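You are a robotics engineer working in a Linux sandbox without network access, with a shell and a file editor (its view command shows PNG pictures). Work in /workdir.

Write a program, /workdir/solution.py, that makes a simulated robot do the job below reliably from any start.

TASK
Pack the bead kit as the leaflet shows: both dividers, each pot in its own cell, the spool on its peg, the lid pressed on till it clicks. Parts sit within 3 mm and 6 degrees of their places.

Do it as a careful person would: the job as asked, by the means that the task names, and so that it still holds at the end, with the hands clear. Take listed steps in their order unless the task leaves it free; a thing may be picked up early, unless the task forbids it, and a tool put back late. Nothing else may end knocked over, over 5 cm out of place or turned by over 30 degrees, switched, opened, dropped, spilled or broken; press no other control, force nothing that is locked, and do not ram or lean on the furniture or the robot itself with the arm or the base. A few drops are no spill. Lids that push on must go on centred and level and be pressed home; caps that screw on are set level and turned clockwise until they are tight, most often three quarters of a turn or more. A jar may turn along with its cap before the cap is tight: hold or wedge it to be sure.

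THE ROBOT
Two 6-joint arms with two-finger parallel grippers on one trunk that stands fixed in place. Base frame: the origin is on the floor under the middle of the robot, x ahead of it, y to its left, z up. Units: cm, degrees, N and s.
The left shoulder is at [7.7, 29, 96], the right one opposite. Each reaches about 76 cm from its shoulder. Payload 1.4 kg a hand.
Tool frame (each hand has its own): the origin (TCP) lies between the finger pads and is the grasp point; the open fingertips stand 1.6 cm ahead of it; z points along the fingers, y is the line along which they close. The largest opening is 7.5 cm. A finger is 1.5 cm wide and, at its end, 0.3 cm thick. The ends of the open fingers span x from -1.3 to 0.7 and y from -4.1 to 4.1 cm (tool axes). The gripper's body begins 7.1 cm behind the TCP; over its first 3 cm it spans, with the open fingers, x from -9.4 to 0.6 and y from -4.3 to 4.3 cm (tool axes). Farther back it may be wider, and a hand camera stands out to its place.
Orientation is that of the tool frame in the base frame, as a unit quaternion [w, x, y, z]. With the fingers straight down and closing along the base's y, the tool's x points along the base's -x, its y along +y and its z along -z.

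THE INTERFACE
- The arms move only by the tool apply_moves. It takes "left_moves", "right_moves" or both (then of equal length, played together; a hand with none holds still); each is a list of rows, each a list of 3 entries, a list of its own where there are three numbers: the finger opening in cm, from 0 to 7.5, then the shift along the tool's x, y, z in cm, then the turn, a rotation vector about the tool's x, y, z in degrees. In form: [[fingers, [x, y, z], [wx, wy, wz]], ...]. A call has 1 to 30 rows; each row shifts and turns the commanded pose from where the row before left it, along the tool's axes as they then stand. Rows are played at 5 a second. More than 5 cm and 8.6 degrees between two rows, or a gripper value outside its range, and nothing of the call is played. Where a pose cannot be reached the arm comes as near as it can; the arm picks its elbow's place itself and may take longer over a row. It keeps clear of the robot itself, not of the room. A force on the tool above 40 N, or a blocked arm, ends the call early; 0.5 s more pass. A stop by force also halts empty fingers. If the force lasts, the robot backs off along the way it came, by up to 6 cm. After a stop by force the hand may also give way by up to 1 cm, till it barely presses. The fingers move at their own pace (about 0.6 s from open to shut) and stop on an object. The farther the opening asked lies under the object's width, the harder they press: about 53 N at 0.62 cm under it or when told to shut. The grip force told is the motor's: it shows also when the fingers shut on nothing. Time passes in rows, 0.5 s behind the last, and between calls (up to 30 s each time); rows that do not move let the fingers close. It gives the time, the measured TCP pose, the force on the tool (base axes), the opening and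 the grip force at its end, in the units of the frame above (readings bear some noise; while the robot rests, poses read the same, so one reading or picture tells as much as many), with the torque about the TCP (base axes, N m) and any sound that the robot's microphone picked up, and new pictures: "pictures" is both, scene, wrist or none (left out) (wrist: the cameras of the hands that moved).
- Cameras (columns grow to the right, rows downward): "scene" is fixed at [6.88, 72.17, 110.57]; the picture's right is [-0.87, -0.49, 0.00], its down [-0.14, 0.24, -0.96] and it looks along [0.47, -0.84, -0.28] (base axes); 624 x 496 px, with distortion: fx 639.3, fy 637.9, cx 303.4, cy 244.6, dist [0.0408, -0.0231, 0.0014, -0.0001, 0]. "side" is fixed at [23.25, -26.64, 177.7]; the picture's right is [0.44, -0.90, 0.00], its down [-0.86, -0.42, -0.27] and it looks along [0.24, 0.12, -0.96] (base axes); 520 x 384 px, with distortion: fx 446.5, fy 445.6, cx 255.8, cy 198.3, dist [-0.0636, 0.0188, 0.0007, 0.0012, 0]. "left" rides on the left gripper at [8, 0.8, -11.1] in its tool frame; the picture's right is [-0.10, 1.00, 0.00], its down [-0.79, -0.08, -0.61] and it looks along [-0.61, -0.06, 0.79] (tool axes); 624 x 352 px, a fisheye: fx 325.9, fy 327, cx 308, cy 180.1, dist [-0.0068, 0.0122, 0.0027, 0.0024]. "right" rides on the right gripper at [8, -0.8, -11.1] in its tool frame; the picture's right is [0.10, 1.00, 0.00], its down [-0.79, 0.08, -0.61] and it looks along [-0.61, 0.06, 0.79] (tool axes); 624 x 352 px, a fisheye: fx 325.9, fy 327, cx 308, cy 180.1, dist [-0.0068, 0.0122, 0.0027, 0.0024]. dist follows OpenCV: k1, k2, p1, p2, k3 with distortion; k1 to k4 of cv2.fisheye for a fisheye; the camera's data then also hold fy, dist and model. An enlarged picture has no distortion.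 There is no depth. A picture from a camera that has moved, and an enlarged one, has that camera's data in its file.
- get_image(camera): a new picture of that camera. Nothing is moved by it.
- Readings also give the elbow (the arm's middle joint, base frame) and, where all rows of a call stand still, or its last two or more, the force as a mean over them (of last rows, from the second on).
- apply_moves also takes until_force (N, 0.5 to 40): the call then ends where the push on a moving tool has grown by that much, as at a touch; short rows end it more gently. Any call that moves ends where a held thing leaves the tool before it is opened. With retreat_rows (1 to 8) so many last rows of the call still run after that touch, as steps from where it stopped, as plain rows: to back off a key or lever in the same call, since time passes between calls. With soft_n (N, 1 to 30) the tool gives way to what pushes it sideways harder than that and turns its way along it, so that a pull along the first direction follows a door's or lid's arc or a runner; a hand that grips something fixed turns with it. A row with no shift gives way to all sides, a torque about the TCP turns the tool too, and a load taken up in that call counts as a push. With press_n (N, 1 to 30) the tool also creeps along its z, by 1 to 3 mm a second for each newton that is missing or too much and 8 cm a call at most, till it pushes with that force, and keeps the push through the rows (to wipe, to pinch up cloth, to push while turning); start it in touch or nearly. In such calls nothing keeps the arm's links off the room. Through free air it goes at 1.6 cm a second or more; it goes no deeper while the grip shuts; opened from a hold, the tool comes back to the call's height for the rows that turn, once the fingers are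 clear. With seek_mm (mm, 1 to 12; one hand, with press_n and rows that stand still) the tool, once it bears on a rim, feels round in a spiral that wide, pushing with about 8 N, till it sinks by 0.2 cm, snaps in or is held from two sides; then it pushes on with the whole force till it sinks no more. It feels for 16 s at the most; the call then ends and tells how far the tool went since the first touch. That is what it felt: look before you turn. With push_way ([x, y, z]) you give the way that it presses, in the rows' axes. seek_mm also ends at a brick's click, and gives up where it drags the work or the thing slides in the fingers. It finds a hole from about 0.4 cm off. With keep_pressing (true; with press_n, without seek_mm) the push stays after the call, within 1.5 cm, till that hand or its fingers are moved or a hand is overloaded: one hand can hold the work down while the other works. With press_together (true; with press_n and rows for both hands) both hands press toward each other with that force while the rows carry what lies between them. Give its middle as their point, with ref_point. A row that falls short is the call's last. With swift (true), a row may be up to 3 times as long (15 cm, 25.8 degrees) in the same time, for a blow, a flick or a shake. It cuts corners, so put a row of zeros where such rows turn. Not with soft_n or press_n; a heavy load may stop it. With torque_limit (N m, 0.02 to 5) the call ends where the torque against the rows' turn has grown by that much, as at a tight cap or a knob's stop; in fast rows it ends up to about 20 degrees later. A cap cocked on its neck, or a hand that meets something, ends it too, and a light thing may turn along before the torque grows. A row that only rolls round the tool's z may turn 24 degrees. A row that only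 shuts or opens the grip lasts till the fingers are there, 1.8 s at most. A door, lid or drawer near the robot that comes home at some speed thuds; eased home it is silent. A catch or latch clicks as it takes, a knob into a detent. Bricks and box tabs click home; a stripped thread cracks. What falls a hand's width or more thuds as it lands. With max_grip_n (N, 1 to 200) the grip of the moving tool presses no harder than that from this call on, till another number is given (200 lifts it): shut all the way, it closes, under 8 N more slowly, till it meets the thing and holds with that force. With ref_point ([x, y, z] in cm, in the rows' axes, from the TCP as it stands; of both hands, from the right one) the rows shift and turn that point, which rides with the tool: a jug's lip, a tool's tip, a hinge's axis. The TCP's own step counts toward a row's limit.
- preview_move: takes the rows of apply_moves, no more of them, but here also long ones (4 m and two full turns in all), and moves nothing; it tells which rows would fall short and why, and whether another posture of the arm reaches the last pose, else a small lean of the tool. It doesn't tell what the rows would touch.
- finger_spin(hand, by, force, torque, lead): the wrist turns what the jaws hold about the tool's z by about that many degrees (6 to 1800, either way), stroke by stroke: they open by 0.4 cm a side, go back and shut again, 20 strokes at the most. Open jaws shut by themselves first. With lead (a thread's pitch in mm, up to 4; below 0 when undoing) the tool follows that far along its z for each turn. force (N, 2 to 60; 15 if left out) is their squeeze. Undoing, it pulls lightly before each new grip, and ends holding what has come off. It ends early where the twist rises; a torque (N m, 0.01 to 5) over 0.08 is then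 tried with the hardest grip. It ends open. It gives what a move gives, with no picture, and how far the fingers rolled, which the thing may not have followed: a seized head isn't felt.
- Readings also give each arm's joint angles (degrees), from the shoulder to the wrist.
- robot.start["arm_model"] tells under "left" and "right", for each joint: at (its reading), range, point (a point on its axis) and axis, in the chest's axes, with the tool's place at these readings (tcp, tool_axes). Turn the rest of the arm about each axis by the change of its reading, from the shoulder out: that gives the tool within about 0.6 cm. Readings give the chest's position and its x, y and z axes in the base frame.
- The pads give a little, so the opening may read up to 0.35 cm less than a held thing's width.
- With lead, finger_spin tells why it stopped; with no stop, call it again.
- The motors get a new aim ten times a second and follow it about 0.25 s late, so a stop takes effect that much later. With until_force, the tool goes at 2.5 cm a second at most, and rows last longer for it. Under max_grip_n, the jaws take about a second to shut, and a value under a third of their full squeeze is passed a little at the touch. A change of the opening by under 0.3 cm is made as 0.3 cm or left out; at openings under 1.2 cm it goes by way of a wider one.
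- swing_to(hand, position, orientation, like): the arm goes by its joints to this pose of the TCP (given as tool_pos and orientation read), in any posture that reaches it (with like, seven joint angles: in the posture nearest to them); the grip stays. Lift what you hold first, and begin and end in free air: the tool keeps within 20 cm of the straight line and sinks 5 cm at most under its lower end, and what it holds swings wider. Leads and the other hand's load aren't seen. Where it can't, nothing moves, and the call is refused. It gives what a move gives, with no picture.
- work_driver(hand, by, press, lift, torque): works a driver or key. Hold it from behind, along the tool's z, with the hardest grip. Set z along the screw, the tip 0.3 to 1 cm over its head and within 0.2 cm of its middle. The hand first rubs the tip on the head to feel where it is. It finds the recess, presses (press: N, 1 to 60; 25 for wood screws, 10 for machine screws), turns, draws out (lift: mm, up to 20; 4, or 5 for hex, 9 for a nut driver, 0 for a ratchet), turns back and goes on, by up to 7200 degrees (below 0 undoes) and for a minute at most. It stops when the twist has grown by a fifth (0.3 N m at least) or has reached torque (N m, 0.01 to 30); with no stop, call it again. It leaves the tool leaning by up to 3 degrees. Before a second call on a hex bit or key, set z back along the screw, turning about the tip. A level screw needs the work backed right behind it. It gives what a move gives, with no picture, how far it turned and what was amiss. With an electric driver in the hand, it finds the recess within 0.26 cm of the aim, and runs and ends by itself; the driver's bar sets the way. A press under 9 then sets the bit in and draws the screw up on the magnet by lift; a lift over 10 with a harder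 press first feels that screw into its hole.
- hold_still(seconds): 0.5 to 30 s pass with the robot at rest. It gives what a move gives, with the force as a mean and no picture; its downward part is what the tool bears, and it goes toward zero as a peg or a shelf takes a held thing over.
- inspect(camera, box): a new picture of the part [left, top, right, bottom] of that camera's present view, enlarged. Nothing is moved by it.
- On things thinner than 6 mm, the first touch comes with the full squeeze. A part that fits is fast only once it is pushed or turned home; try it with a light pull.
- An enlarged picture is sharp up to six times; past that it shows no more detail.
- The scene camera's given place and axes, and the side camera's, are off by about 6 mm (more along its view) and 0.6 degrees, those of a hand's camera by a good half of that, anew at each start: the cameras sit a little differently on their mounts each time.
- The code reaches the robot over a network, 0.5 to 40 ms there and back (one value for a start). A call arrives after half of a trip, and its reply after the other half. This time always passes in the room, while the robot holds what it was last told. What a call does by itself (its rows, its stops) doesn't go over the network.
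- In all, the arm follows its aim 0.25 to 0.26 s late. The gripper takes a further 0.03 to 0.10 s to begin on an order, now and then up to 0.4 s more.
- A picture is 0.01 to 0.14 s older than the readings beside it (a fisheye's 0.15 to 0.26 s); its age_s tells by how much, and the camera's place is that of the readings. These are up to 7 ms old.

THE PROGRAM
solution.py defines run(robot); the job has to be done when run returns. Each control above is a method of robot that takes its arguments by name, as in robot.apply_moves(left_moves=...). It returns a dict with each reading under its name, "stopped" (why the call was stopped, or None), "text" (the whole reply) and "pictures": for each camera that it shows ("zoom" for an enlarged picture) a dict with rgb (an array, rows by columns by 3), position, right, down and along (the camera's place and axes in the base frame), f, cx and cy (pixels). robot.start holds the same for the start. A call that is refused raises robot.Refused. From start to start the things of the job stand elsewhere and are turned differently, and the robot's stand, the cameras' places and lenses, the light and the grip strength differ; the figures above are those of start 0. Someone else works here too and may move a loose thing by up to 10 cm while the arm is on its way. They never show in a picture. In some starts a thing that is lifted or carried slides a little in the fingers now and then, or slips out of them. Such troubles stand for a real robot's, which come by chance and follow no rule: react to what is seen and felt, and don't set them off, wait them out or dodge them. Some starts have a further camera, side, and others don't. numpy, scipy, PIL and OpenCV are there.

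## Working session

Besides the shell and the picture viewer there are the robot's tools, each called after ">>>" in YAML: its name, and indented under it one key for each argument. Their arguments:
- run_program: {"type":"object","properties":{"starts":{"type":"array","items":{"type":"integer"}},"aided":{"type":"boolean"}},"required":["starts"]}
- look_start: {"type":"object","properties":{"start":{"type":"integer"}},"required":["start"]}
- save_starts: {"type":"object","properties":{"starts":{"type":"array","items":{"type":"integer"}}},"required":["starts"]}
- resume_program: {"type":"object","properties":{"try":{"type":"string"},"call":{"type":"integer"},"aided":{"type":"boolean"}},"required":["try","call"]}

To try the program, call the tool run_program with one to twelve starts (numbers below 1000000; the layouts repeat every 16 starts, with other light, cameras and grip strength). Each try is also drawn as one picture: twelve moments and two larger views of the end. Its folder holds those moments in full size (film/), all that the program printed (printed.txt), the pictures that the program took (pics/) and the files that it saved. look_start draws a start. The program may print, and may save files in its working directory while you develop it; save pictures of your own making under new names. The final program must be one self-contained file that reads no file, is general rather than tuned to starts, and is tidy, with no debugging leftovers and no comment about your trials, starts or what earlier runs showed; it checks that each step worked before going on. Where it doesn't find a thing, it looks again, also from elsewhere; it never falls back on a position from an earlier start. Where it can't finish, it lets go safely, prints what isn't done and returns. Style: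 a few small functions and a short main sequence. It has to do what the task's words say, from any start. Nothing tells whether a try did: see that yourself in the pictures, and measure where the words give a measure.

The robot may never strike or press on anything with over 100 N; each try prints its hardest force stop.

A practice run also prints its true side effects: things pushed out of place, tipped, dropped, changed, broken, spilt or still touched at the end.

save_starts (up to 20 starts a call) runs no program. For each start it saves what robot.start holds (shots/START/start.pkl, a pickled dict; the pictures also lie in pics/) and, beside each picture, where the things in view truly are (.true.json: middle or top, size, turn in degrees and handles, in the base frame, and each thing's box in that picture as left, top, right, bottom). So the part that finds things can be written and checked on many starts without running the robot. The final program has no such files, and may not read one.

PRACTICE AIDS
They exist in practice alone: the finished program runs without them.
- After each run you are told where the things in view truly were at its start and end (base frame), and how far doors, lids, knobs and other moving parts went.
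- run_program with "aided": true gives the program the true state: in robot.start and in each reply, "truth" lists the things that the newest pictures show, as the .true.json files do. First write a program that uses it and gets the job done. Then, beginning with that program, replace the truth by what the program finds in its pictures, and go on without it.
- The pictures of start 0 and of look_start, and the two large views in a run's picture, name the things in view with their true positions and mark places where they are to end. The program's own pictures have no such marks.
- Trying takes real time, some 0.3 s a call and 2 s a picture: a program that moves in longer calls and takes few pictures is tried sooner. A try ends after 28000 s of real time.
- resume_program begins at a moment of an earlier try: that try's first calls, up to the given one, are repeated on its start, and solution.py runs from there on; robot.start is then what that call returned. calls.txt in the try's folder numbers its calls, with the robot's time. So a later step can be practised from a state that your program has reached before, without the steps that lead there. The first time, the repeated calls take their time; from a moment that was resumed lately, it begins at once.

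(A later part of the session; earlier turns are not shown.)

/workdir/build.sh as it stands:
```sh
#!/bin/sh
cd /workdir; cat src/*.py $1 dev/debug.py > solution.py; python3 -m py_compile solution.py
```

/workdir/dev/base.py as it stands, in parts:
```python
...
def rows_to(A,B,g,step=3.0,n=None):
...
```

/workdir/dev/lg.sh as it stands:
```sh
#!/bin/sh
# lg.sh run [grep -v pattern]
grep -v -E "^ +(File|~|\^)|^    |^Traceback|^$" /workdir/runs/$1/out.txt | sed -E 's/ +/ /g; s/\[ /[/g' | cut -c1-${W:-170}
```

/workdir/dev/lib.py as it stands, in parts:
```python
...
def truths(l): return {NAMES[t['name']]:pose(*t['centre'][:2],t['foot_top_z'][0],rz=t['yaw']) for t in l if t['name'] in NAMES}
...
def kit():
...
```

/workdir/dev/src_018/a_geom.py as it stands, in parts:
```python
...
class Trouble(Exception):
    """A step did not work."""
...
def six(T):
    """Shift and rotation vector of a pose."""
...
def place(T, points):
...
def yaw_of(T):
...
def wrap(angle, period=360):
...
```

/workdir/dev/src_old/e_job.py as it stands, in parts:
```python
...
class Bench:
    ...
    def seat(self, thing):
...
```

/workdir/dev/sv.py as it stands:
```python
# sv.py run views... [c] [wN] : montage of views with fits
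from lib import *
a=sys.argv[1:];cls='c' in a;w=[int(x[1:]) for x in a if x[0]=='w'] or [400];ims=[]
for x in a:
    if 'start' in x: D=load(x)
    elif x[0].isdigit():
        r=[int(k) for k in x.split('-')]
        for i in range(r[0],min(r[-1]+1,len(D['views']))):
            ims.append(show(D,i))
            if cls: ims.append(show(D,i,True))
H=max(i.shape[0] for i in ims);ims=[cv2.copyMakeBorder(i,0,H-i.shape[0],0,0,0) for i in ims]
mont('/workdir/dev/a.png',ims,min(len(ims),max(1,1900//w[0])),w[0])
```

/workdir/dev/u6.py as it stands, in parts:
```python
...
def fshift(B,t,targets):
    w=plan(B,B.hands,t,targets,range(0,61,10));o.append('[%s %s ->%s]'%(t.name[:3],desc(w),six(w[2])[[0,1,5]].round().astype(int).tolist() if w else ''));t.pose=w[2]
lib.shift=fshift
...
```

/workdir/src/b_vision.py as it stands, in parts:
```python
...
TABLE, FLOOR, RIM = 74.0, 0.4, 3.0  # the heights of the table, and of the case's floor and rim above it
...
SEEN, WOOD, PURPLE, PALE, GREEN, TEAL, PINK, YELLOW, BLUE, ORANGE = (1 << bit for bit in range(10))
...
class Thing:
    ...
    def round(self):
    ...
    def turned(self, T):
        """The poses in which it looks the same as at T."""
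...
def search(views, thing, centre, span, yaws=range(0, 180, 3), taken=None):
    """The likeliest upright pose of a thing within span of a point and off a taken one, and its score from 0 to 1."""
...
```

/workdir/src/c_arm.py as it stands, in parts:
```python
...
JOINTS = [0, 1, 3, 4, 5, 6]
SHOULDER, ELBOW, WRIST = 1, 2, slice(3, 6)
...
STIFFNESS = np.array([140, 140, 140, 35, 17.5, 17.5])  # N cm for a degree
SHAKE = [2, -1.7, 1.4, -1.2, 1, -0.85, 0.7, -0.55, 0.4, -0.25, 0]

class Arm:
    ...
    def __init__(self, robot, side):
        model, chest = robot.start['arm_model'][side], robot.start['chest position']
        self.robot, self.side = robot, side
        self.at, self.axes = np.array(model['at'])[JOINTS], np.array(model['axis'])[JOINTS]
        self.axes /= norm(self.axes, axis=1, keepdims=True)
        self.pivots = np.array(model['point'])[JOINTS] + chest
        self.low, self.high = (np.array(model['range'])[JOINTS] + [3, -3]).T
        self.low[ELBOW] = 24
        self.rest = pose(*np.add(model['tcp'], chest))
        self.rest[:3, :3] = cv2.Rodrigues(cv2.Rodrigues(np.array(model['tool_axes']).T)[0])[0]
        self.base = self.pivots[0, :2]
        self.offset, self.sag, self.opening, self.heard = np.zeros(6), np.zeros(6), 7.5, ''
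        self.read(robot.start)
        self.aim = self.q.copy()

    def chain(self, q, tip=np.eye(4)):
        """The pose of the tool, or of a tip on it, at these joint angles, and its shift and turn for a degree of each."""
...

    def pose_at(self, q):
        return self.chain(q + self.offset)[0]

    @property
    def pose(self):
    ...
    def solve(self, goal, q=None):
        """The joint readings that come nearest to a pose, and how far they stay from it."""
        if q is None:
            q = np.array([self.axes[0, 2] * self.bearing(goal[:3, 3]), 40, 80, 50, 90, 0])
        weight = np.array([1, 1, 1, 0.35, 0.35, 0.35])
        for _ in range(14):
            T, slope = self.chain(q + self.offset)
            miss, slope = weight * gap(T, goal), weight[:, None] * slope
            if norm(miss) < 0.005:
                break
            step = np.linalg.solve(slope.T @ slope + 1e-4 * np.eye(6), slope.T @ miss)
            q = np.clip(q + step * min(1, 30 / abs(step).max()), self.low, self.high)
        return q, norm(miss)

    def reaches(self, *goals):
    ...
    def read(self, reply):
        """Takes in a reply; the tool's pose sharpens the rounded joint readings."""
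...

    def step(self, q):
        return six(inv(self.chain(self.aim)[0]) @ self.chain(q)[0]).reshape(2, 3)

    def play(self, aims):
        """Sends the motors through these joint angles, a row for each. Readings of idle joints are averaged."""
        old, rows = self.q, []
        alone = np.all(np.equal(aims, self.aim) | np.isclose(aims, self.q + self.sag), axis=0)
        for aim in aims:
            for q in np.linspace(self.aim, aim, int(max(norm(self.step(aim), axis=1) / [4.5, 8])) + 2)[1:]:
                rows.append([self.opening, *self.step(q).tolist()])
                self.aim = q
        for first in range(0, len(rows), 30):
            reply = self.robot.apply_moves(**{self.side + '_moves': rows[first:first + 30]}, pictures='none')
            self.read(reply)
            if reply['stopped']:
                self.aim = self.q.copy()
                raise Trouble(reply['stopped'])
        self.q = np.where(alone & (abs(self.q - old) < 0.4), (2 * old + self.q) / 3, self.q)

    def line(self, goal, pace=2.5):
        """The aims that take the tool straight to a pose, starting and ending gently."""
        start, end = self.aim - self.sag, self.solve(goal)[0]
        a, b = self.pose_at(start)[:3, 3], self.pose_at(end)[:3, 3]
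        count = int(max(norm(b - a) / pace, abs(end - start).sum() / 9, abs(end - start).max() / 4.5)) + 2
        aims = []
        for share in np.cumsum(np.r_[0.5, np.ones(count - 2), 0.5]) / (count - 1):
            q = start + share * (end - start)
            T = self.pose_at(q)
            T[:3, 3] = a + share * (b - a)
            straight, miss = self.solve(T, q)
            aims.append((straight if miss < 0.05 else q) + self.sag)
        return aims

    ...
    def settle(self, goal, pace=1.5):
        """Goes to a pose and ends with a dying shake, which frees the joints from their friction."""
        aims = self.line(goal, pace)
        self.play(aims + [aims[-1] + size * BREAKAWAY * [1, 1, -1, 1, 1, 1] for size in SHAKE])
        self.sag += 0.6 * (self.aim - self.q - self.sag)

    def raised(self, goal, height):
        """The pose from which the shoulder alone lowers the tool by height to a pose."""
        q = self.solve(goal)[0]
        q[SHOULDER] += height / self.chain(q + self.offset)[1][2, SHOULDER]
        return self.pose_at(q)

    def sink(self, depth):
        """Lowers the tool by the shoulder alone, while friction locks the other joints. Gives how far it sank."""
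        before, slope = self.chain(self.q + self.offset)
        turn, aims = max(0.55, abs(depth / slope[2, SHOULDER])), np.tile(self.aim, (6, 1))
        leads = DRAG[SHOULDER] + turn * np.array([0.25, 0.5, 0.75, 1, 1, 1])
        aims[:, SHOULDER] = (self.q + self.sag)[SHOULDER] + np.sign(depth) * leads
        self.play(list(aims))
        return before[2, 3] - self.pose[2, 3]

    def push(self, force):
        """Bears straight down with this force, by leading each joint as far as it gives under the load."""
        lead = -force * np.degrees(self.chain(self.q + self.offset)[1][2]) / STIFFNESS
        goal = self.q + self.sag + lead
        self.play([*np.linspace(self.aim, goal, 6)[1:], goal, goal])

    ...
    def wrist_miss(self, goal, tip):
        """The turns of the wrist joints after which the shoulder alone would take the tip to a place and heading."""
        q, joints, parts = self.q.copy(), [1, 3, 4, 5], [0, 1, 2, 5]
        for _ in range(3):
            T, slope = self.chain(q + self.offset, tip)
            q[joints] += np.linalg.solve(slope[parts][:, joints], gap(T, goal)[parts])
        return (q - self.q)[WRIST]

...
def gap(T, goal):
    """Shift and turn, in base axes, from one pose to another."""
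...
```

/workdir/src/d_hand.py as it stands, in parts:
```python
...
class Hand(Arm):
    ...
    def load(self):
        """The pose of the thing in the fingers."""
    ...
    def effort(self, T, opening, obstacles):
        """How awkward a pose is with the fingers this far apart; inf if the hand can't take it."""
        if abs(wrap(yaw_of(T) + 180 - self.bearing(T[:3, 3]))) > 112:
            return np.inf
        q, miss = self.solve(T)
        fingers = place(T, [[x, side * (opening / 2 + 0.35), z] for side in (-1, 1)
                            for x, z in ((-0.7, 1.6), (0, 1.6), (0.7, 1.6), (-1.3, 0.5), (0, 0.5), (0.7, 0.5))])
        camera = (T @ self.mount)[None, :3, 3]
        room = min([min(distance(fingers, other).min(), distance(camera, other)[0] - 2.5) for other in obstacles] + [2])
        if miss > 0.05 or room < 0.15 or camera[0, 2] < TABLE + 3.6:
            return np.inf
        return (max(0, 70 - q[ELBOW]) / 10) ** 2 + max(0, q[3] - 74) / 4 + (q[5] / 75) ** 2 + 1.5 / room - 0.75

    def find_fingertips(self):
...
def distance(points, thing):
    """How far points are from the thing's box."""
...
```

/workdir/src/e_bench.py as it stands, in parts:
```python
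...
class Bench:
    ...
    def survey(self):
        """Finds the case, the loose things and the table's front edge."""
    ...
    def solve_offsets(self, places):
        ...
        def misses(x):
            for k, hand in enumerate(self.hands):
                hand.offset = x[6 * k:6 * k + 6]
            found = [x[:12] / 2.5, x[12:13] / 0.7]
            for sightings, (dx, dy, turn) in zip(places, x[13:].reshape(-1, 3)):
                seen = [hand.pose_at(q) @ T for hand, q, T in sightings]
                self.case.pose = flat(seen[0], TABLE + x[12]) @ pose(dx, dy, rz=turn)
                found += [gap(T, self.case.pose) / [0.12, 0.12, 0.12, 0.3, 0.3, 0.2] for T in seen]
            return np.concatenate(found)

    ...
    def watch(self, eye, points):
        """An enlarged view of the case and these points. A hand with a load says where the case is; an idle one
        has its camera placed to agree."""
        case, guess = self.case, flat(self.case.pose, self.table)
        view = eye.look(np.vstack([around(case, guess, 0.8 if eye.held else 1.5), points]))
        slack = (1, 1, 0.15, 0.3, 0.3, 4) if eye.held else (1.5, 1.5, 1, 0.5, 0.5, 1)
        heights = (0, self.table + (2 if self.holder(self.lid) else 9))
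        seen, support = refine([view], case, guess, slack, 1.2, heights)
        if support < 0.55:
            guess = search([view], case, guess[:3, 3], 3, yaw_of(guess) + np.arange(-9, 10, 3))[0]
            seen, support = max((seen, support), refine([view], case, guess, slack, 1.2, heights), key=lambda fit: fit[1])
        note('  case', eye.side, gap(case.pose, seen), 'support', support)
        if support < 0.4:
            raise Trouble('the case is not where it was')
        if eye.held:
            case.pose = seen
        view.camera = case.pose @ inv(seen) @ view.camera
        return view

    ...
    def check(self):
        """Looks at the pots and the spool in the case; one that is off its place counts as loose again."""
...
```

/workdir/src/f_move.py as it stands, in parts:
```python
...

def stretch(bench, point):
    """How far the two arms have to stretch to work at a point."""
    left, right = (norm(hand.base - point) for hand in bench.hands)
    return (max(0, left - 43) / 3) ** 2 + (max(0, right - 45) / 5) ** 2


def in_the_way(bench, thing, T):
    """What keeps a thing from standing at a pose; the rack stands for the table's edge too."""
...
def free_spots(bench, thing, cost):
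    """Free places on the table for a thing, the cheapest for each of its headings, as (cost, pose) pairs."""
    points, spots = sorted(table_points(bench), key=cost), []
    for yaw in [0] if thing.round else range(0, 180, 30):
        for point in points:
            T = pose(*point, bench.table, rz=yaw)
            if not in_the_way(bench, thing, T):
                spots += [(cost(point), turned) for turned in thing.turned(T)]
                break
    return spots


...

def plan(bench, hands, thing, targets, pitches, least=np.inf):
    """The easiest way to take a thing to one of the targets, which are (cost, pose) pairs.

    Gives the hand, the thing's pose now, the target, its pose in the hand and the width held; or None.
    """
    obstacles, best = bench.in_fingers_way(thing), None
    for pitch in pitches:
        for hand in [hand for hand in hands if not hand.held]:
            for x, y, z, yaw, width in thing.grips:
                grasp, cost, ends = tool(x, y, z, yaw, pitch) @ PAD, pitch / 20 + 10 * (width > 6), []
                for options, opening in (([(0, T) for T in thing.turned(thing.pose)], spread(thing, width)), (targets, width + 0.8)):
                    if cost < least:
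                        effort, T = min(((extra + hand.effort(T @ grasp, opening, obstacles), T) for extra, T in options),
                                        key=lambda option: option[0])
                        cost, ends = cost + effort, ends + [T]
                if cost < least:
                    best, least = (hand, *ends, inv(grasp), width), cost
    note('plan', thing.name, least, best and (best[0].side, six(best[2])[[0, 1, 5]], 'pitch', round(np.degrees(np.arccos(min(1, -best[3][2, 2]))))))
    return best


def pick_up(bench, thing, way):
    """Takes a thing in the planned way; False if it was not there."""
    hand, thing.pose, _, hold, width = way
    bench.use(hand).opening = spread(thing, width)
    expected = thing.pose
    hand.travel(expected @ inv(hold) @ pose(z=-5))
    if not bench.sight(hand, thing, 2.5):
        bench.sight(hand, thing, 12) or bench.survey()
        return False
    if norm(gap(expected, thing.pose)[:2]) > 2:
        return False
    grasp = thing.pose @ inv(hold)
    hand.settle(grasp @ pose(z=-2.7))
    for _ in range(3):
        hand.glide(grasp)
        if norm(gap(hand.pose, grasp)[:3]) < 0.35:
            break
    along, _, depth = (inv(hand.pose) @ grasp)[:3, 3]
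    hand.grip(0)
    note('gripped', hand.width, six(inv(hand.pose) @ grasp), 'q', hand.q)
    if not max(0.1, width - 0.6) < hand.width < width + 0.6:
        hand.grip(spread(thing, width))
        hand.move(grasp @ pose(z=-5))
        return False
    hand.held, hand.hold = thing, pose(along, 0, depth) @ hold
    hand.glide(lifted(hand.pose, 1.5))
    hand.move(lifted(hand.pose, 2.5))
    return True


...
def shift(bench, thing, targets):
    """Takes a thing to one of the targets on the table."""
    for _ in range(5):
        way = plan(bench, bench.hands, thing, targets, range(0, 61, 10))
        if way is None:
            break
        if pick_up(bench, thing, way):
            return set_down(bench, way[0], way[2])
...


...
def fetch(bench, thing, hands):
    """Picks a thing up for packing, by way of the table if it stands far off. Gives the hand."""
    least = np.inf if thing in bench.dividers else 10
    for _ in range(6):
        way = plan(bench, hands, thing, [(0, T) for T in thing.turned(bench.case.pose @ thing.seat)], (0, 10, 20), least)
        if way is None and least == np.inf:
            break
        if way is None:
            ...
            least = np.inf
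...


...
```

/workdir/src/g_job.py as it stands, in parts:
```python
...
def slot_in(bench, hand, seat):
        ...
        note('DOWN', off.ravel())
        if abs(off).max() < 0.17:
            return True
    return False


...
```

```bash
cd /workdir && W=200 dev/lg.sh 019_start24 | head -60
```

```text
 42 c19 v5 case [39.70 16.90 74.00 0.00 0.00 123.00] 0.71
 56 c25 v7 tips 20 [8.15 0.75 -10.61 -28.39 -31.44 91.81]
 72 c32 v9 tips 20 [8.26 -1.44 -11.07 -30.52 -27.74 81.10]
 84 c37 v11 calibrate left [39.39 17.46 73.26 3.25 3.93 124.23] 0.99
 90 c41 v13 calibrate left [42.08 18.33 74.31 0.56 0.33 124.71] 0.99
 98 c45 v15 calibrate left [42.39 18.45 74.10 0.64 0.14 124.40] 0.94
 110 c50 v17 calibrate right [40.34 17.82 74.39 3.83 -0.31 119.56] 0.93
 113 c53 v19 calibrate right [41.75 16.93 73.77 -0.14 0.51 121.18] 0.81
 113 c53 v19 offsets [2.19 -0.67 -0.44 -2.23 2.82 -1.09 -0.04 -0.03 0.20 -0.48 2.33 -2.81 0.21] rms 0.59 max 1.27
 118 c56 v21 calibrate right [41.64 17.37 74.70 -0.02 -0.99 121.51] 0.97
 118 c56 v21 offsets [2.00 -0.52 -0.03 -2.86 2.85 -0.28 -0.45 0.67 -0.19 -0.56 1.84 -4.18 -0.04] rms 0.86 max 2.09
 157 c72 v27 find case [41.31 17.97 73.96 0.00 0.00 122.55] 0.45
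 157 c72 v27 find lid [61.80 12.80 73.96 0.00 0.00 69.00] 0.43
 157 c72 v27 find spool [60.30 -17.90 73.96 0.00 0.00 0.00] 0.42
 157 c72 v27 find orange pot [47.30 1.70 73.96 0.00 0.00 0.00] 0.44
 157 c72 v27 find blue pot [56.70 -3.70 73.96 0.00 0.00 0.00] 0.50
 157 c72 v27 find yellow pot [41.10 -15.50 73.96 0.00 0.00 0.00] 0.55
 157 c72 v27 find pink pot [39.10 -25.70 73.96 0.00 0.00 0.00] 0.69
 157 c72 v27 find short divider [47.05 31.45 74.56 0.00 0.00 87.00] 0.74
 157 c72 v27 find long divider [42.30 32.80 74.56 0.00 0.00 87.00] 0.73
 157 c72 v27 front 31.00
 165 c74 v28 case left [0.39 -0.62 -0.03 0.08 0.35 -0.17] support 0.94
 165 c75 v29 case right [-1.75 0.25 -2.12 -1.02 -0.03 0.07] support 0.37
 165 c75 v29 TROUBLE the case is not where it was
 197 c92 v35 find case [41.61 18.27 73.96 0.00 0.00 122.55] 0.52
 197 c92 v35 find lid [62.00 13.00 73.96 0.00 0.00 69.00] 0.43
 197 c92 v35 find spool [60.30 -18.10 73.96 0.00 0.00 0.00] 0.42
 197 c92 v35 find orange pot [47.10 1.10 73.96 0.00 0.00 0.00] 0.34
 197 c92 v35 find blue pot [56.70 -3.90 73.96 0.00 0.00 0.00] 0.44
 197 c92 v35 find yellow pot [40.70 -15.90 73.96 0.00 0.00 0.00] 0.59
 197 c92 v35 find pink pot [38.90 -25.90 73.96 0.00 0.00 0.00] 0.64
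 197 c92 v35 find short divider [47.25 31.05 74.56 0.00 0.00 87.00] 0.65
 197 c92 v35 find long divider [42.30 31.00 74.56 0.00 0.00 87.00] 0.68
 206 c94 v36 case left [0.10 -0.93 -0.02 0.05 0.34 -0.17] support 0.99
 206 c95 v37 case right [-1.53 -0.94 -2.01 -0.55 0.12 0.91] support 0.40
 206 c95 v37 TROUBLE the case is not where it was
 236 c110 v43 find case [41.91 16.37 73.96 0.00 0.00 122.55] 0.45
 236 c110 v43 find lid [61.60 12.60 73.96 0.00 0.00 69.00] 0.41
 236 c110 v43 find spool [60.50 -17.70 73.96 0.00 0.00 0.00] 0.49
 236 c110 v43 find orange pot [47.50 1.70 73.96 0.00 0.00 0.00] 0.54
 236 c110 v43 find blue pot [56.70 -3.50 73.96 0.00 0.00 0.00] 0.53
 236 c110 v43 find yellow pot [41.30 -15.50 73.96 0.00 0.00 0.00] 0.61
 236 c110 v43 find pink pot [39.70 -25.30 73.96 0.00 0.00 0.00] 0.58
 236 c110 v43 find short divider [47.65 29.85 74.56 0.00 0.00 87.00] 0.38
 236 c110 v43 find long divider [42.50 31.40 74.56 0.00 0.00 93.00] 0.45
 244 c112 v44 case left [-0.22 0.93 -0.07 0.05 0.35 -0.20] support 0.99
 244 c113 v45 case right [-0.88 -0.47 -1.82 -0.93 0.29 0.04] support 0.84
 244 c113 v45 SNAP pack long divider
 244 c113 v45 case to [43.38 1.17 73.96 0.00 0.00 142.37] cost 2.55 ['orange pot']
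 244 c113 v45 plan orange pot 1.24 ('right', array([40.00, -32.00, 0.00]), 'pitch', 20)
 254 c117 v46 sight orange pot [47.49 1.97 73.62 0.01 -0.14 46.03] moved [-0.01 0.27 -0.33] score 0.81 support 0.98
 260 c120 v46 gripped 3.56 [0.32 0.04 -0.09 -0.08 0.67 0.21] q [37.77 56.01 65.80 37.69 85.20 -4.19]
 276 c128 v46 set down [0.00 -0.03 0.54 -0.22 -0.56 -0.26]
 281 c132 v46 plan case 0.67 ('left', array([43.38, 1.17, 142.37]), 'pitch', 10)
 295 c137 v47 sight case [41.63 16.98 73.86 -0.12 -0.04 122.38] moved [-0.28 0.61 -0.10] score 0.69 support 0.98
 301 c140 v47 gripped 0.23 [0.13 0.19 -0.12 -0.00 0.06 -0.22] q [25.36 33.53 112.30 28.78 82.13 -29.81]
 315 c147 v47 set down [-0.22 0.19 -0.78 0.69 0.75 -0.03]
 324 c155 v49 calibrate left [43.81 1.25 74.07 0.16 0.59 142.65] 0.99
 328 c159 v51 calibrate left [43.88 1.18 73.95 -0.48 0.32 142.68] 0.98
 335 c162 v53 calibrate left [43.88 1.20 73.84 0.36 0.88 142.39] 0.90
```

```bash
cd /workdir && for r in runs/019_* runs/015_*; do echo $r $(grep -B4 -E "SNAP pack (short|pink)" $r/out.txt | grep DOWN | sed -E 's/.*DOWN//; s/ +/ /g' | tr '\n' ' '); done; cd dev; python3 sv.py 019_start24 28 29 37 45 w500
```

```text
runs/019_start22 [ 0.02 -0.03 -0.01 0.02 -0.03 0.07] [ 0.04 0.02 0.00 0.04 -0.03 -0.02]
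runs/019_start24 [ 0.04 -0.03 -0.01 0.04 -0.04 0.04] [ 0.01 0.02 -0.06 0.01 -0.03 0.01]
runs/019_start28 [-0.02 -0.02 0.03 -0.02 -0.00 0.02] [-0.00 0.00 0.04 -0.00 0.00 0.01]
runs/019_start32 [ 0.05 0.02 -0.05 0.05 0.03 -0.04] [ 0.08 -0.01 0.13 0.08 -0.01 0.14]
runs/019_start33 [ 0.03 0.00 -0.01 0.03 -0.00 0.02] [-0.09 0.05 -0.08 -0.10 0.05 -0.16]
runs/019_start39 [-0.04 -0.01 0.04 -0.04 -0.01 -0.02] [ 0.01 0.03 -0.03 0.01 0.00 0.03]
runs/015_start17 [-0.09 0.00 -0.05 -0.09 0.01 -0.00] [-0.1, 1.9, 3.8] [-0.01 -0.01 -0.06 -0.01 -0.00 -0.08] [-0.3, 0.5, 3.8]
runs/015_start19 [-0.07 -0.04 -0.09 -0.07 -0.04 -0.02] [-1.6, 0.4, 4.0] [-0.02 0.04 -0.04 -0.02 -0.00 0.04] [-0.4, 0.3, 2.3]
runs/015_start21 [ 0.01 0.03 0.02 0.01 0.03 0.08] [3.3, -1.7, 3.9] [ 0.06 0.03 0.02 0.06 -0.02 0.06] [1.9, -0.7, 2.9]
runs/015_start38 [ 0.06 0.02 -0.05 0.06 0.02 -0.02] [-0.9, 0.1, 4.4]
```

View /workdir/dev/a.png

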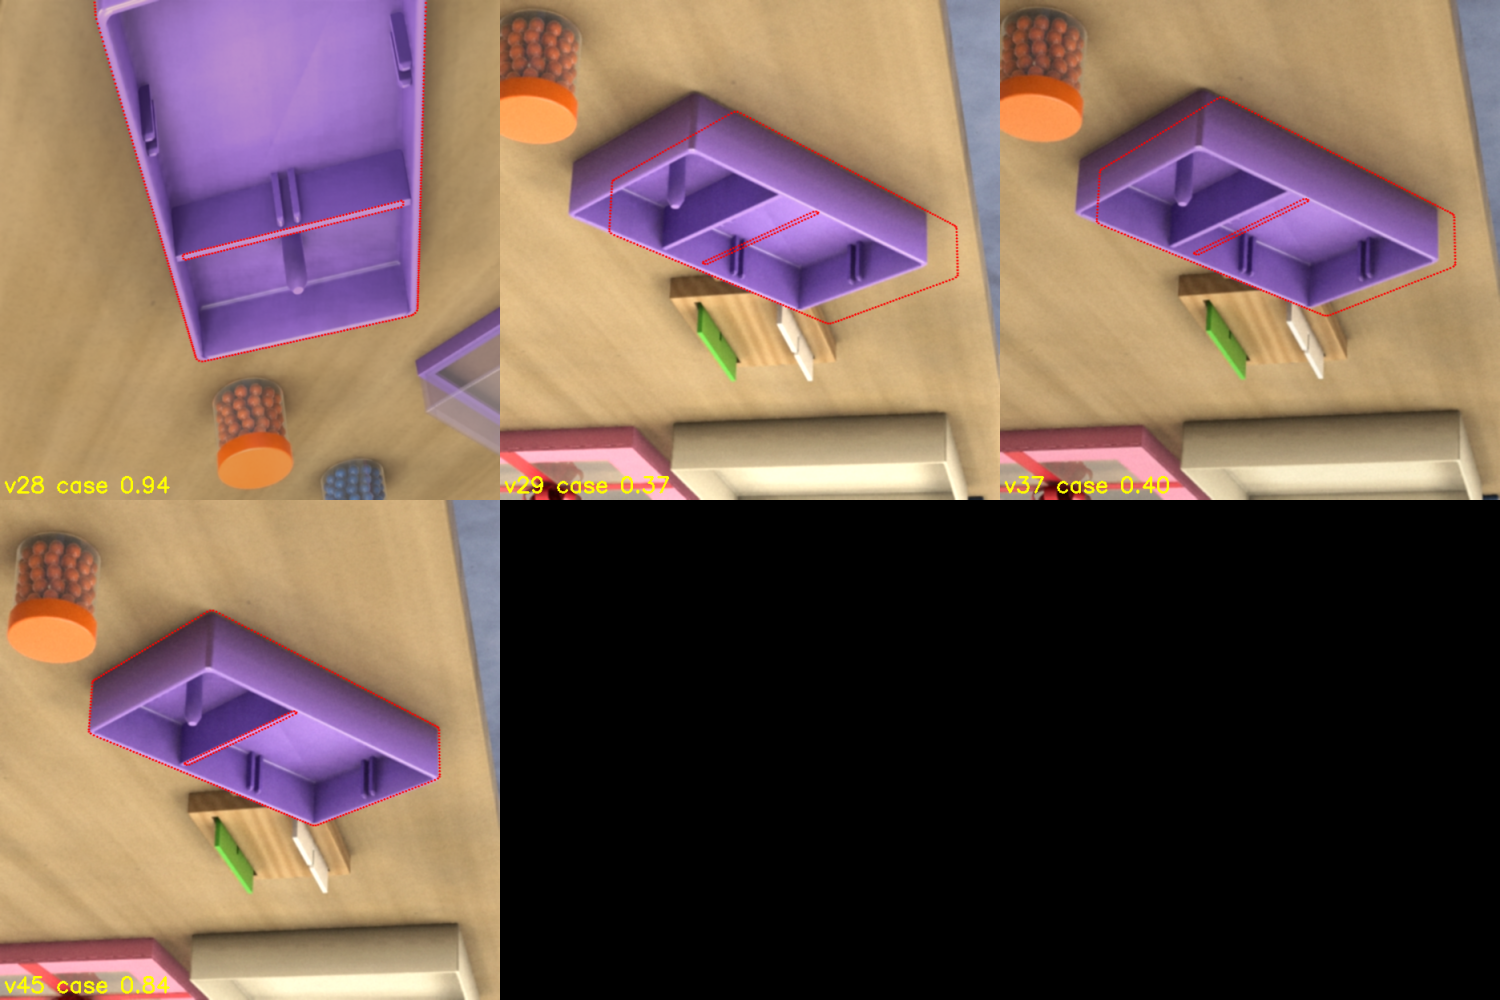

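```bash
cd /workdir/dev; python3 sv.py 019_start32 148 149 w760; grep -E "c39[89] " ../runs/019_start32/out.txt
```

```text
 628 c398 v148   case left [ 0.02  0.02  0.00 -0.03  0.05  0.06] support 0.90
 628 c399 v149   case right [ 0.23  0.12 -0.06  0.01  0.09 -0.23] support 0.79
 628 c399 v149 SEEN short divider [ 0.08 -0.01  0.13  0.01 -0.06  0.05] change [-0.01  0.00  0.01 -0.00 -0.06  0.02] support 0.75
 628 c399 v149 DOWN [ 0.08 -0.01  0.13  0.08 -0.01  0.14]
```

View /workdir/dev/a.png

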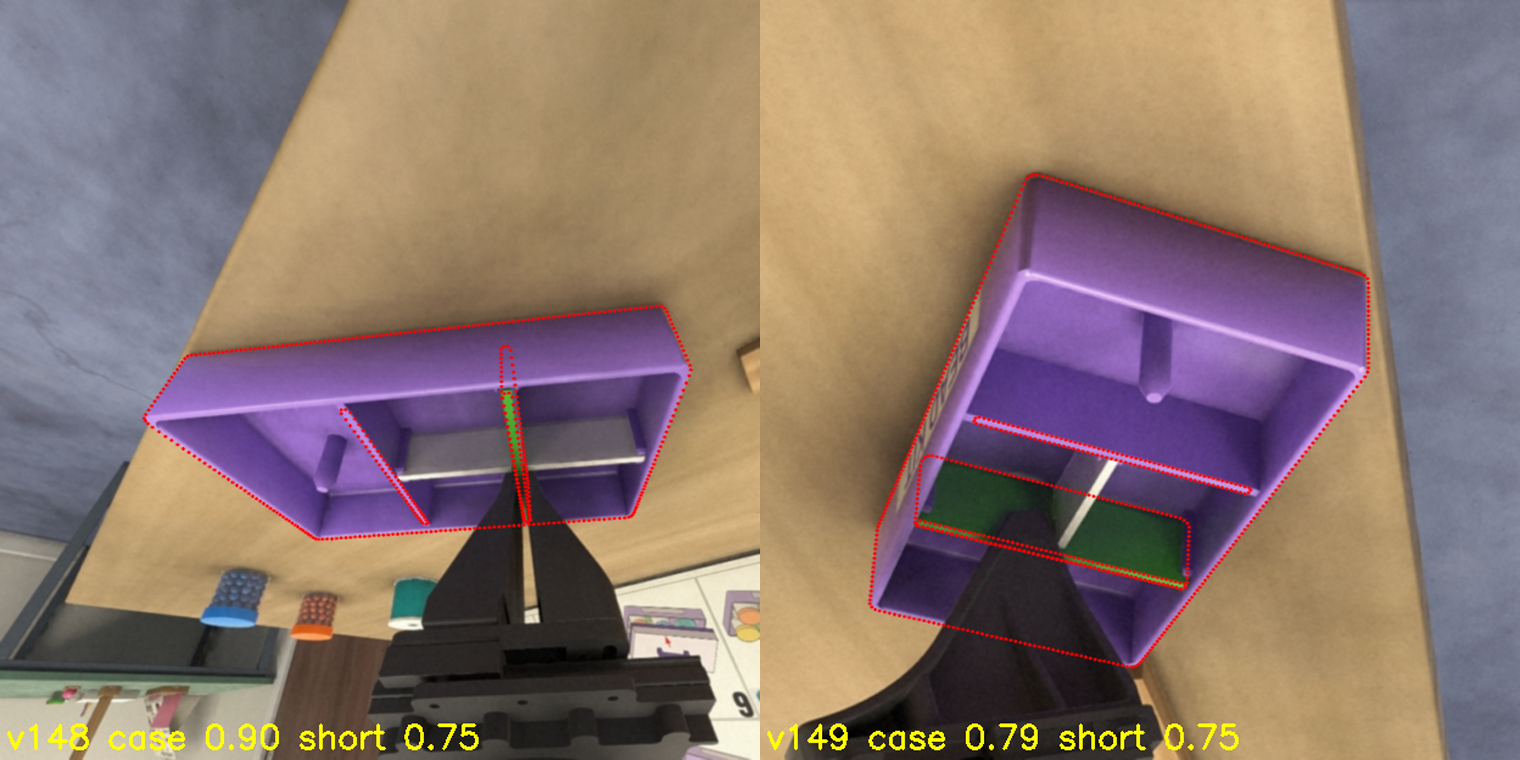

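```bash
cd /workdir && cp -r src dev/src_019 && python3 - <<'E'
import sys
sys.path.insert(0,'dev'); from ed import sub
sub('c_arm.py',
("""SHAKE = [""","""HOME = np.array([0, 10, 97, 73, 90, 0])  # in this posture the joints' offsets turn the tool but don't shift it
SHAKE = ["""),
("""        self.low, self.high = (np.array(model['range'])[JOINTS] + [3, -3]).T
""","""        self.limits = (np.array(model['range'])[JOINTS] + [0.5, -0.5]).T
        self.low, self.high = self.limits + [[2.5], [-2.5]]
"""),
("""        self.base = self.pivots[0, :2]
        self.offset, self.sag, self.opening, self.heard = np.zeros(6), np.zeros(6), 7.5, ''
""","""        self.sag, self.opening, self.heard = np.zeros(6), 7.5, ''
        self.correct(np.zeros(6))
"""),
("""    def pose_at(self, q):
        return self.chain(q + self.offset)[0]
""","""    def correct(self, offset):
        self.offset, self.shift = offset, pose(*gap(self.chain(HOME + offset)[0], self.chain(HOME)[0])[:3])
        self.base = place(self.shift, self.pivots[0])[:2]

    def true_chain(self, q, tip=np.eye(4)):
        T, slope = self.chain(q + self.offset, tip)
        return self.shift @ T, slope

    def pose_at(self, q):
        return self.true_chain(q)[0]
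"""),
("T, slope = self.chain(q + self.offset)\n            miss","T, slope = self.true_chain(q)\n            miss"),
("""    def step(self, q):
        return six(inv(self.chain(self.aim)[0]) @ self.chain(q)[0]).reshape(2, 3)
""","""    def rows_to(self, aim):
        step = six(inv(self.chain(self.aim)[0]) @ self.chain(aim)[0]).reshape(2, 3)
        if max(norm(step, axis=1) / [4.5, 8]) > 1:
            return self.rows_to((self.aim + aim) / 2) + self.rows_to(aim)
        self.aim = aim
        return [[self.opening, *step.tolist()]]
"""),
("""        old, rows = self.q, []
        alone = np.all(np.equal(aims, self.aim) | np.isclose(aims, self.q + self.sag), axis=0)
        for aim in aims:
            for q in np.linspace(self.aim, aim, int(max(norm(self.step(aim), axis=1) / [4.5, 8])) + 2)[1:]:
                rows.append([self.opening, *self.step(q).tolist()])
                self.aim = q
""","""        old, alone = self.q, np.all(np.equal(aims, self.aim) | np.isclose(aims, self.q + self.sag), axis=0)
        rows = [row for aim in np.clip(aims, *self.limits) for row in self.rows_to(aim)]
"""),
("""            if reply['stopped']:
                self.aim = self.q.copy()
                raise Trouble(reply['stopped'])
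""","""            if reply['stopped'] or 'out of reach' in reply['text']:
                self.aim = self.q.copy()
                raise Trouble(reply['stopped'] or f'the {self.side} arm fell short')
"""),
("""        start, end = self.aim - self.sag, self.solve(goal)[0]
""","""        start, (end, miss) = self.aim - self.sag, self.solve(goal)
        if miss > 3:
            raise Trouble(f'a pose is beyond the {self.side} arm')
"""),
("        self.sag += 0.6 * (self.aim - self.q - self.sag)\n","        self.sag += 0.6 * np.clip(self.aim - self.q, -2, 2) - 0.6 * self.sag\n"),
("height / self.chain(q + self.offset)[1]","height / self.true_chain(q)[1]"),
("before, slope = self.chain(self.q + self.offset)","before, slope = self.true_chain(self.q)"),
("np.degrees(self.chain(self.q + self.offset)[1][2])","np.degrees(self.true_chain(self.q)[1][2])"),
("T, slope = self.chain(q + self.offset, tip)\n            q[joints]","T, slope = self.true_chain(q, tip)\n            q[joints]"))
sub('d_hand.py',
("""        camera = (T @ self.mount)[None, :3, 3]
        room = min([min(distance(fingers, other).min(), distance(camera, other)[0] - 2.5) for other in obstacles] + [2])
        if miss > 0.05 or room < 0.15 or camera[0, 2] < TABLE + 3.6:
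            return np.inf
        return (max(0, 70 - q[ELBOW]) / 10) ** 2 + max(0, q[3] - 74) / 4 + (q[5] / 75) ** 2 + 1.5 / room - 0.75
""","""        camera = place(T, self.mount[:3, 3] - [[0, 0, 0], [0, 0, 5]])
        if miss > 0.05 or camera[0, 2] < TABLE + 2.6:
            return np.inf
        room = min([2] + [min(*distance(fingers, other), *distance(camera, other) - 2.5) for other in obstacles])
        return (max(0, 70 - q[ELBOW]) / 10) ** 2 + max(0, q[3] - 74) / 4 + (q[5] / 75) ** 2 + 1.5 / max(room, 0.01) - 0.75
"""))
sub('e_bench.py',
("hand.offset = x[6 * k:6 * k + 6]","hand.correct(x[6 * k:6 * k + 6])"),
("found = [x[:12] / 2.5, x[12:13] / 0.7]","found = [x[:12] / np.tile([0.8, 0.8, 1.2, 3, 1.8, 2.2], 2), x[12:13] / 0.4]"),
("guess = search([view], case, guess[:3, 3], 3, ","guess = search([view], case, guess[:3, 3], 5, "))
sub('f_move.py',
("def plan(bench, hands, thing, targets, pitches, least=np.inf):","def plan(bench, hands, thing, targets, pitches, least):"),
("way = plan(bench, bench.hands, thing, targets, range(0, 61, 10))","way = plan(bench, bench.hands, thing, targets, (0, 10, 20, 30, 40, 50, 55, 60), AWKWARD)"),
("""    least = np.inf if thing in bench.dividers else 10
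""","""    least = AWKWARD if thing in bench.dividers else EASY
"""),
("if way is None and least == np.inf:","if way is None and least == AWKWARD:"),
("            least = np.inf\n","            least = AWKWARD\n"),
("""    if norm(gap(expected, thing.pose)[:2]) > 2:
        return False
    grasp = thing.pose @ inv(hold)
""","""    grasp = thing.pose @ inv(hold)
    if norm(gap(expected, thing.pose)[:2]) > 2 or not hand.reaches(grasp):
        return False
"""),
("""def stretch(bench, point):""","""EASY, AWKWARD = 10, 60  # bounds on the effort of taking a thing somewhere


def stretch(bench, point):"""))
sub('g_job.py',
("        if abs(off).max() < 0.17:\n","        if abs(off[:, :2]).max() < 0.2 and off[:, 2].max() < -height / 2:\n"),
("""    bench.survey()
    bench.check()
""","""    bench.survey()
    if any(thing.round for thing in bench.packed):
        bench.check()
"""))
s=open('dev/u6.py').read().replace("range(0,61,10))","(0,10,20,30,40,50,55,60),AWKWARD)");open('dev/u6.py','w').write(s)
E
grep -n "self.offset\|\.offset" src/*.py; cd dev; (python3 u6.py 0 1 2 3 4 5 6 7 > /tmp/a.txt 2>&1 &  python3 u6.py 8 9 10 11 12 13 14 15 > /tmp/b.txt 2>&1; wait); cat /tmp/a.txt /tmp/b.txt | grep -o -E "^[0-9]+ |\[[a-z]+ [lr] p[56][^]]*\]|ERR.*" | tr '\n' ' '
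```

```text
src/c_arm.py:46:        self.offset, self.shift = offset, pose(*gap(self.chain(HOME + offset)[0], self.chain(HOME)[0])[:3])
src/c_arm.py:50:        T, slope = self.chain(q + self.offset, tip)
src/e_bench.py:106:        start = np.r_[self.hands[0].offset, self.hands[1].offset, self.table - TABLE, np.zeros(3 * len(places))]
0  [yel r p50 e77/132 r1/5 ->[34, 5, 45] 1  2  [lid l p50 e91/70 r8/50 ->[41, -15, 0] 3  4  5  [ora l p55 e65/126 r-4/2 ->[39, -6, -45] [lid l p55 e65/73 r-19/47 ->[42, -15, -90] 6  [pin l p60 e67/160 r4/-4 ->[39, 15, -30] [lid l p60 e64/85 r50/37 ->[46, -11, 0] 7  8  9  [blu r p50 e74/143 r-3/0 ->[35, -2, 45] 10  11  12  13  14  [spo l p60 e63/120 r-9/3 ->[40, -10, -45] [lid l p60 e57/74 r-52/39 ->[46, -14, 0] 15  [pin l p50 e74/121 r-10/2 ->[39, -6, -45] [ora r p60 e56/150 r0/4 ->[39, -6, 30] 
```

```bash
cd /workdir && python3 - <<'E'
import sys
sys.path.insert(0,'dev'); from ed import sub
sub('f_move.py',
('''    """Free places on the table for a thing, the cheapest for each of its headings, as (cost, pose) pairs."""''','''    """Free places on the table for a thing, the cheapest few for each of its headings, as (cost, pose) pairs."""'''),
("""        for point in points:
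            T = pose(*point, bench.table, rz=yaw)
            if not in_the_way(bench, thing, T):
                spots += [(cost(point), turned) for turned in thing.turned(T)]
                break
""","""        chosen = []
        for point in points:
            T = pose(*point, bench.table, rz=yaw)
            if len(chosen) < 3 and all(norm(point - other) > 6 for other in chosen) and not in_the_way(bench, thing, T):
                chosen.append(point)
                spots += [(cost(point), turned) for turned in thing.turned(T)]
"""))
sub('d_hand.py',("return (max(0, 70 - q[ELBOW]) / 10) ** 2 +","return (max(0, 70 - q[ELBOW], q[ELBOW] - 130) / 10) ** 2 +"))
E
cd dev; (python3 u6.py 0 1 2 3 4 5 6 7 > /tmp/a.txt 2>&1 &  python3 u6.py 8 9 10 11 12 13 14 15 > /tmp/b.txt 2>&1; wait); cat /tmp/a.txt /tmp/b.txt | grep -o -E "^[0-9]+ [0-9]+s|\[[a-z]+ [lr] p[3456][^]]*\]|lid r[^|]*|ERR.*" | tr '\n' ' ' | sed -E 's/ ([0-9]+ [0-9]+s)/\n\1/g'; echo
cat > fin.py <<'E'
from lib import *
K=kit()
for run in sys.argv[1:]:
    D=load(run);T={n:truths([t])[n] for n,t in D['truth'].items()};c=T['case']
    ys=[yaw_of(c)]+[yaw_of(c)+wrap(yaw_of(T[n])-yaw_of(c),90) for n in ('long divider','short divider','lid') if norm(T[n][:2,3]-c[:2,3])<4]
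    c=pose(*c[:3,3],rz=np.mean(ys))
    print(run[4:],' '.join('%s %s'%(n[:4],(six(inv(c)@T[n])[:3]-K[n].seat[:3,3]).round(2).tolist()) for n in list(K)[1:]))
    L=[l for l in open(f'/workdir/runs/{run}/out.txt') if 'CHECK' in l][-5:]
    print('     seen',' '.join(l.split('CHECK')[1].split()[0][:4]+str([float(x) for x in l.split('[')[1].split()[:2]]) for l in L))
E
python3 fin.py 019_start32 019_start39 019_start24 019_start28
```

```text
0 6s [blu r p30 e75/131 r2/-47 ->[40, -30, 45] [yel r p50 e77/132 r1/-7 ->[34, 5, 60] [lid l p40 e89/53 r0/-27 ->[37, -23, -90] lid r p10 e121/77 r-74/-11
1 5s [pin r p40 e71/132 r6/8 ->[30, 3, 45] [lid l p40 e69/60 r85/-22 ->[32, -25, -90] lid r p0 e131/78 r-69/-4
2 4s [cas r p30 e38/73 r49/-110 ->[42, 2, 142] [lid l p50 e91/70 r8/50 ->[41, -15, 0] lid r p20 e115/81 r23/-6
3 3s [lid l p40 e64/83 r21/-9 ->[43, -13, -150] lid r p20 e108/78 r-5/-6
4 3s [lid l p40 e67/77 r100/-25 ->[33, -20, -90] lid r p0 e124/64 r-61/2
5 5s [ora l p55 e65/126 r-4/2 ->[39, -6, -45] [spo r p40 e74/131 r0/-10 ->[40, -7, 45] [lid l p55 e65/73 r-19/47 ->[42, -15, -90] lid r p20 e105/54 r-68/-12
6 7s [pin l p60 e67/134 r4/62 ->[39, 15, 30] [lid l p60 e64/85 r50/37 ->[46, -11, 0] lid r p20 e96/54 r25/-12
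7 3s [cas l p30 e70/64 r5/-99 ->[39, -1, 137] [lid l p30 e78/74 r0/-6 ->[39, -14, -150] lid r p10 e107/65 r-3/-2
8 7s [blu r p30 e65/131 r0/-20 ->[34, -7, 60] [spo r p30 e72/132 r3/-24 ->[35, -9, 60] [lid l p40 e79/91 r-3/-9 ->[42, -11, -150] lid r p20 e108/76 r-1/-4
9 7s [pin l p40 e70/126 r-8/2 ->[35, -2, -45] [blu r p50 e74/129 r-3/45 ->[35, -2, 0] [spo l p30 e63/112 r-2/3 ->[35, -3, -45] [lid l p30 e67/86 r4/-15 ->[43, -6, -150] lid r p20 e98/58 r3/-6
10 5s [cas l p40 e53/45 r6/99 ->[42, -2, 138] [spo r p30 e69/121 r1/-1 ->[47, -31, 0] [lid l p40 e86/63 r3/51 ->[41, -14, 0] lid r p20 e113/78 r24/-6
11 5s [blu r p40 e73/124 r0/-4 ->[31, 6, 60] [lid l p40 e54/71 r89/-26 ->[34, -21, -90] lid r p0 e123/64 r-64/0
12 5s [spo r p30 e67/121 r-5/0 ->[47, -30, 0] [lid l p30 e64/75 r-4/-10 ->[42, -11, -150] lid r p20 e108/76 r-1/-4
13 5s [blu l p40 e80/132 r-1/67 ->[30, 7, 15] [lid l p40 e88/77 r-64/-25 ->[33, -20, -90] lid r p0 e124/64 r-61/2
14 6s [blu r p40 e62/131 r1/33 ->[39, -9, 0] [spo l p60 e63/120 r-9/3 ->[40, -10, -45] [lid l p60 e57/74 r-52/39 ->[46, -14, 0] lid r p20 e100/65 r21/-11
15 6s [pin l p50 e74/121 r-10/2 ->[39, -6, -45] [ora r p60 e56/128 r0/52 ->[39, -6, -15] [lid l p40 e79/65 r3/-42 ->[46, -11, 180] lid r p20 e96/54 r25/-12 
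start32 long [-0.06, -0.07, 0.0] shor [-0.06, -0.07, 0.0] pink [0.08, 0.06, 0.0] yell [-0.03, -0.05, 0.0] blue [0.05, -0.11, 0.0] oran [-0.04, -0.08, 0.0] spoo [-0.09, 0.08, 0.0] lid [0.0, 0.0, -0.0]
     seen pink[0.15, 0.05] yell[-0.0, -0.04] blue[0.09, -0.08] oran[0.03, -0.08] spoo[-0.02, -0.0]
start39 long [-0.03, 0.08, 0.0] shor [-0.03, 0.08, 0.0] pink [0.04, 0.03, 0.0] yell [-0.0, 0.06, 0.0] blue [-0.05, 0.23, 0.0] oran [-0.03, 0.05, 0.0] spoo [-0.01, 0.04, 0.0] lid [-0.0, 0.0, -0.0]
     seen pink[0.03, 0.03] yell[-0.05, -0.0] blue[-0.09, 0.19] oran[-0.06, -0.03] spoo[0.04, -0.06]
start24 long [-0.0, 0.11, 0.0] shor [-0.0, 0.11, 0.0] pink [-0.05, 0.02, 0.0] yell [-0.07, 0.05, 0.0] blue [-0.03, -0.03, 0.0] oran [0.02, -0.07, 0.0] spoo [-0.04, 0.05, 0.0] lid [0.0, 0.0, -0.0]
     seen pink[-0.06, 0.02] yell[-0.13, -0.02] blue[0.01, -0.05] oran[0.0, -0.11] spoo[-0.05, 0.03]
start28 long [-0.03, -0.07, 0.0] shor [0.04, -0.14, 0.0] pink [0.08, -0.06, 0.0] yell [-0.02, 0.09, 0.0] blue [0.13, 0.05, 0.0] oran [0.01, -0.08, 0.0] spoo [0.04, -0.07, 0.0] lid [0.0, 0.0, -0.0]
     seen pink[-0.0, 0.03] yell[-0.11, 0.18] blue[0.03, 0.13] oran[-0.1, -0.02] spoo[-0.08, -0.01]
```

```bash
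cd /workdir && ./build.sh && cat > dev/rel.py <<'E'
import sys,re
for run in sys.argv[1:]:
    last=None;o=[];L=open(f'/workdir/runs/{run}/out.txt').read().split('\n');n=0
    for l in L:
        m=re.search(r'(SEEN|CHECK) (\w+)(?: pot)? \[([^]]*)\]',l)
        if m and m[2] not in('long','short','lid'):
            v=[float(x) for x in m[3].split()]
            if m[1]=='SEEN': last=(m[2],v);n+=1
            elif last and last[0]==m[2]: o.append('%s n%d (%.2f %.2f %.2f|%.1f %.1f)->(%.2f %.2f)'%(m[2][:3],n,*last[1][:5],*v[:2]));last=None;n=0
    print(run[4:],' '.join(o))
E
python3 dev/rel.py 019_start32 019_start39 019_start24 019_start28 019_start33
```

```text
start32 pin n5 (0.05 0.08 0.06|-0.0 -0.2)->(0.13 0.07) yel n5 (-0.01 -0.10 0.01|-0.1 -0.3)->(-0.01 -0.02) blu n5 (0.13 -0.05 0.02|0.2 -0.2)->(0.09 -0.09) ora n7 (0.02 -0.06 0.04|-0.2 -0.1)->(0.03 -0.08) spo n5 (-0.07 -0.00 0.02|-0.2 0.0)->(-0.02 -0.00)
start39 pin n6 (0.05 0.02 -0.02|-0.8 -0.6)->(-0.02 0.05) yel n5 (0.08 -0.05 0.03|0.8 -0.0)->(-0.11 -0.00) blu n7 (0.01 0.00 -0.02|-0.5 -0.1)->(-0.21 -0.21) blu n5 (-0.07 -0.08 0.02|0.0 0.1)->(-0.10 0.19) ora n5 (0.04 -0.05 0.03|0.5 -0.6)->(-0.08 -0.03) spo n5 (-0.06 -0.07 -0.01|-0.3 -0.1)->(0.04 -0.06)
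start24 pin n5 (0.01 0.00 0.00|-0.7 0.2)->(-0.08 0.04) yel n8 (-0.01 0.04 0.06|1.0 0.7)->(-0.16 0.03) blu n5 (-0.01 -0.07 -0.02|0.2 -0.3)->(0.02 -0.05) ora n6 (-0.01 -0.04 0.16|-0.3 1.1)->(0.04 -0.10) spo n5 (-0.11 0.03 -0.01|-0.1 0.0)->(-0.05 0.03)
start28 pin n6 (-0.02 -0.05 0.10|-0.3 0.6)->(0.02 0.01) yel n5 (-0.04 0.03 0.14|-0.2 -0.1)->(-0.14 0.17) blu n5 (0.02 0.05 0.08|0.2 -0.3)->(0.03 0.11) ora n5 (-0.02 0.02 0.03|0.5 0.6)->(-0.03 -0.02) spo n5 (-0.20 -0.01 -0.04|0.9 -0.3)->(-0.08 -0.01)
start33 pin n6 (0.05 -0.03 0.01|-0.1 -0.0)->(0.03 0.00) yel n5 (0.09 -0.07 0.01|-0.0 0.1)->(0.06 -0.05) blu n6 (-0.11 0.03 0.03|0.2 1.1)->(-0.11 -0.01) ora n5 (0.04 -0.01 0.03|0.0 0.3)->(0.07 -0.03)
```

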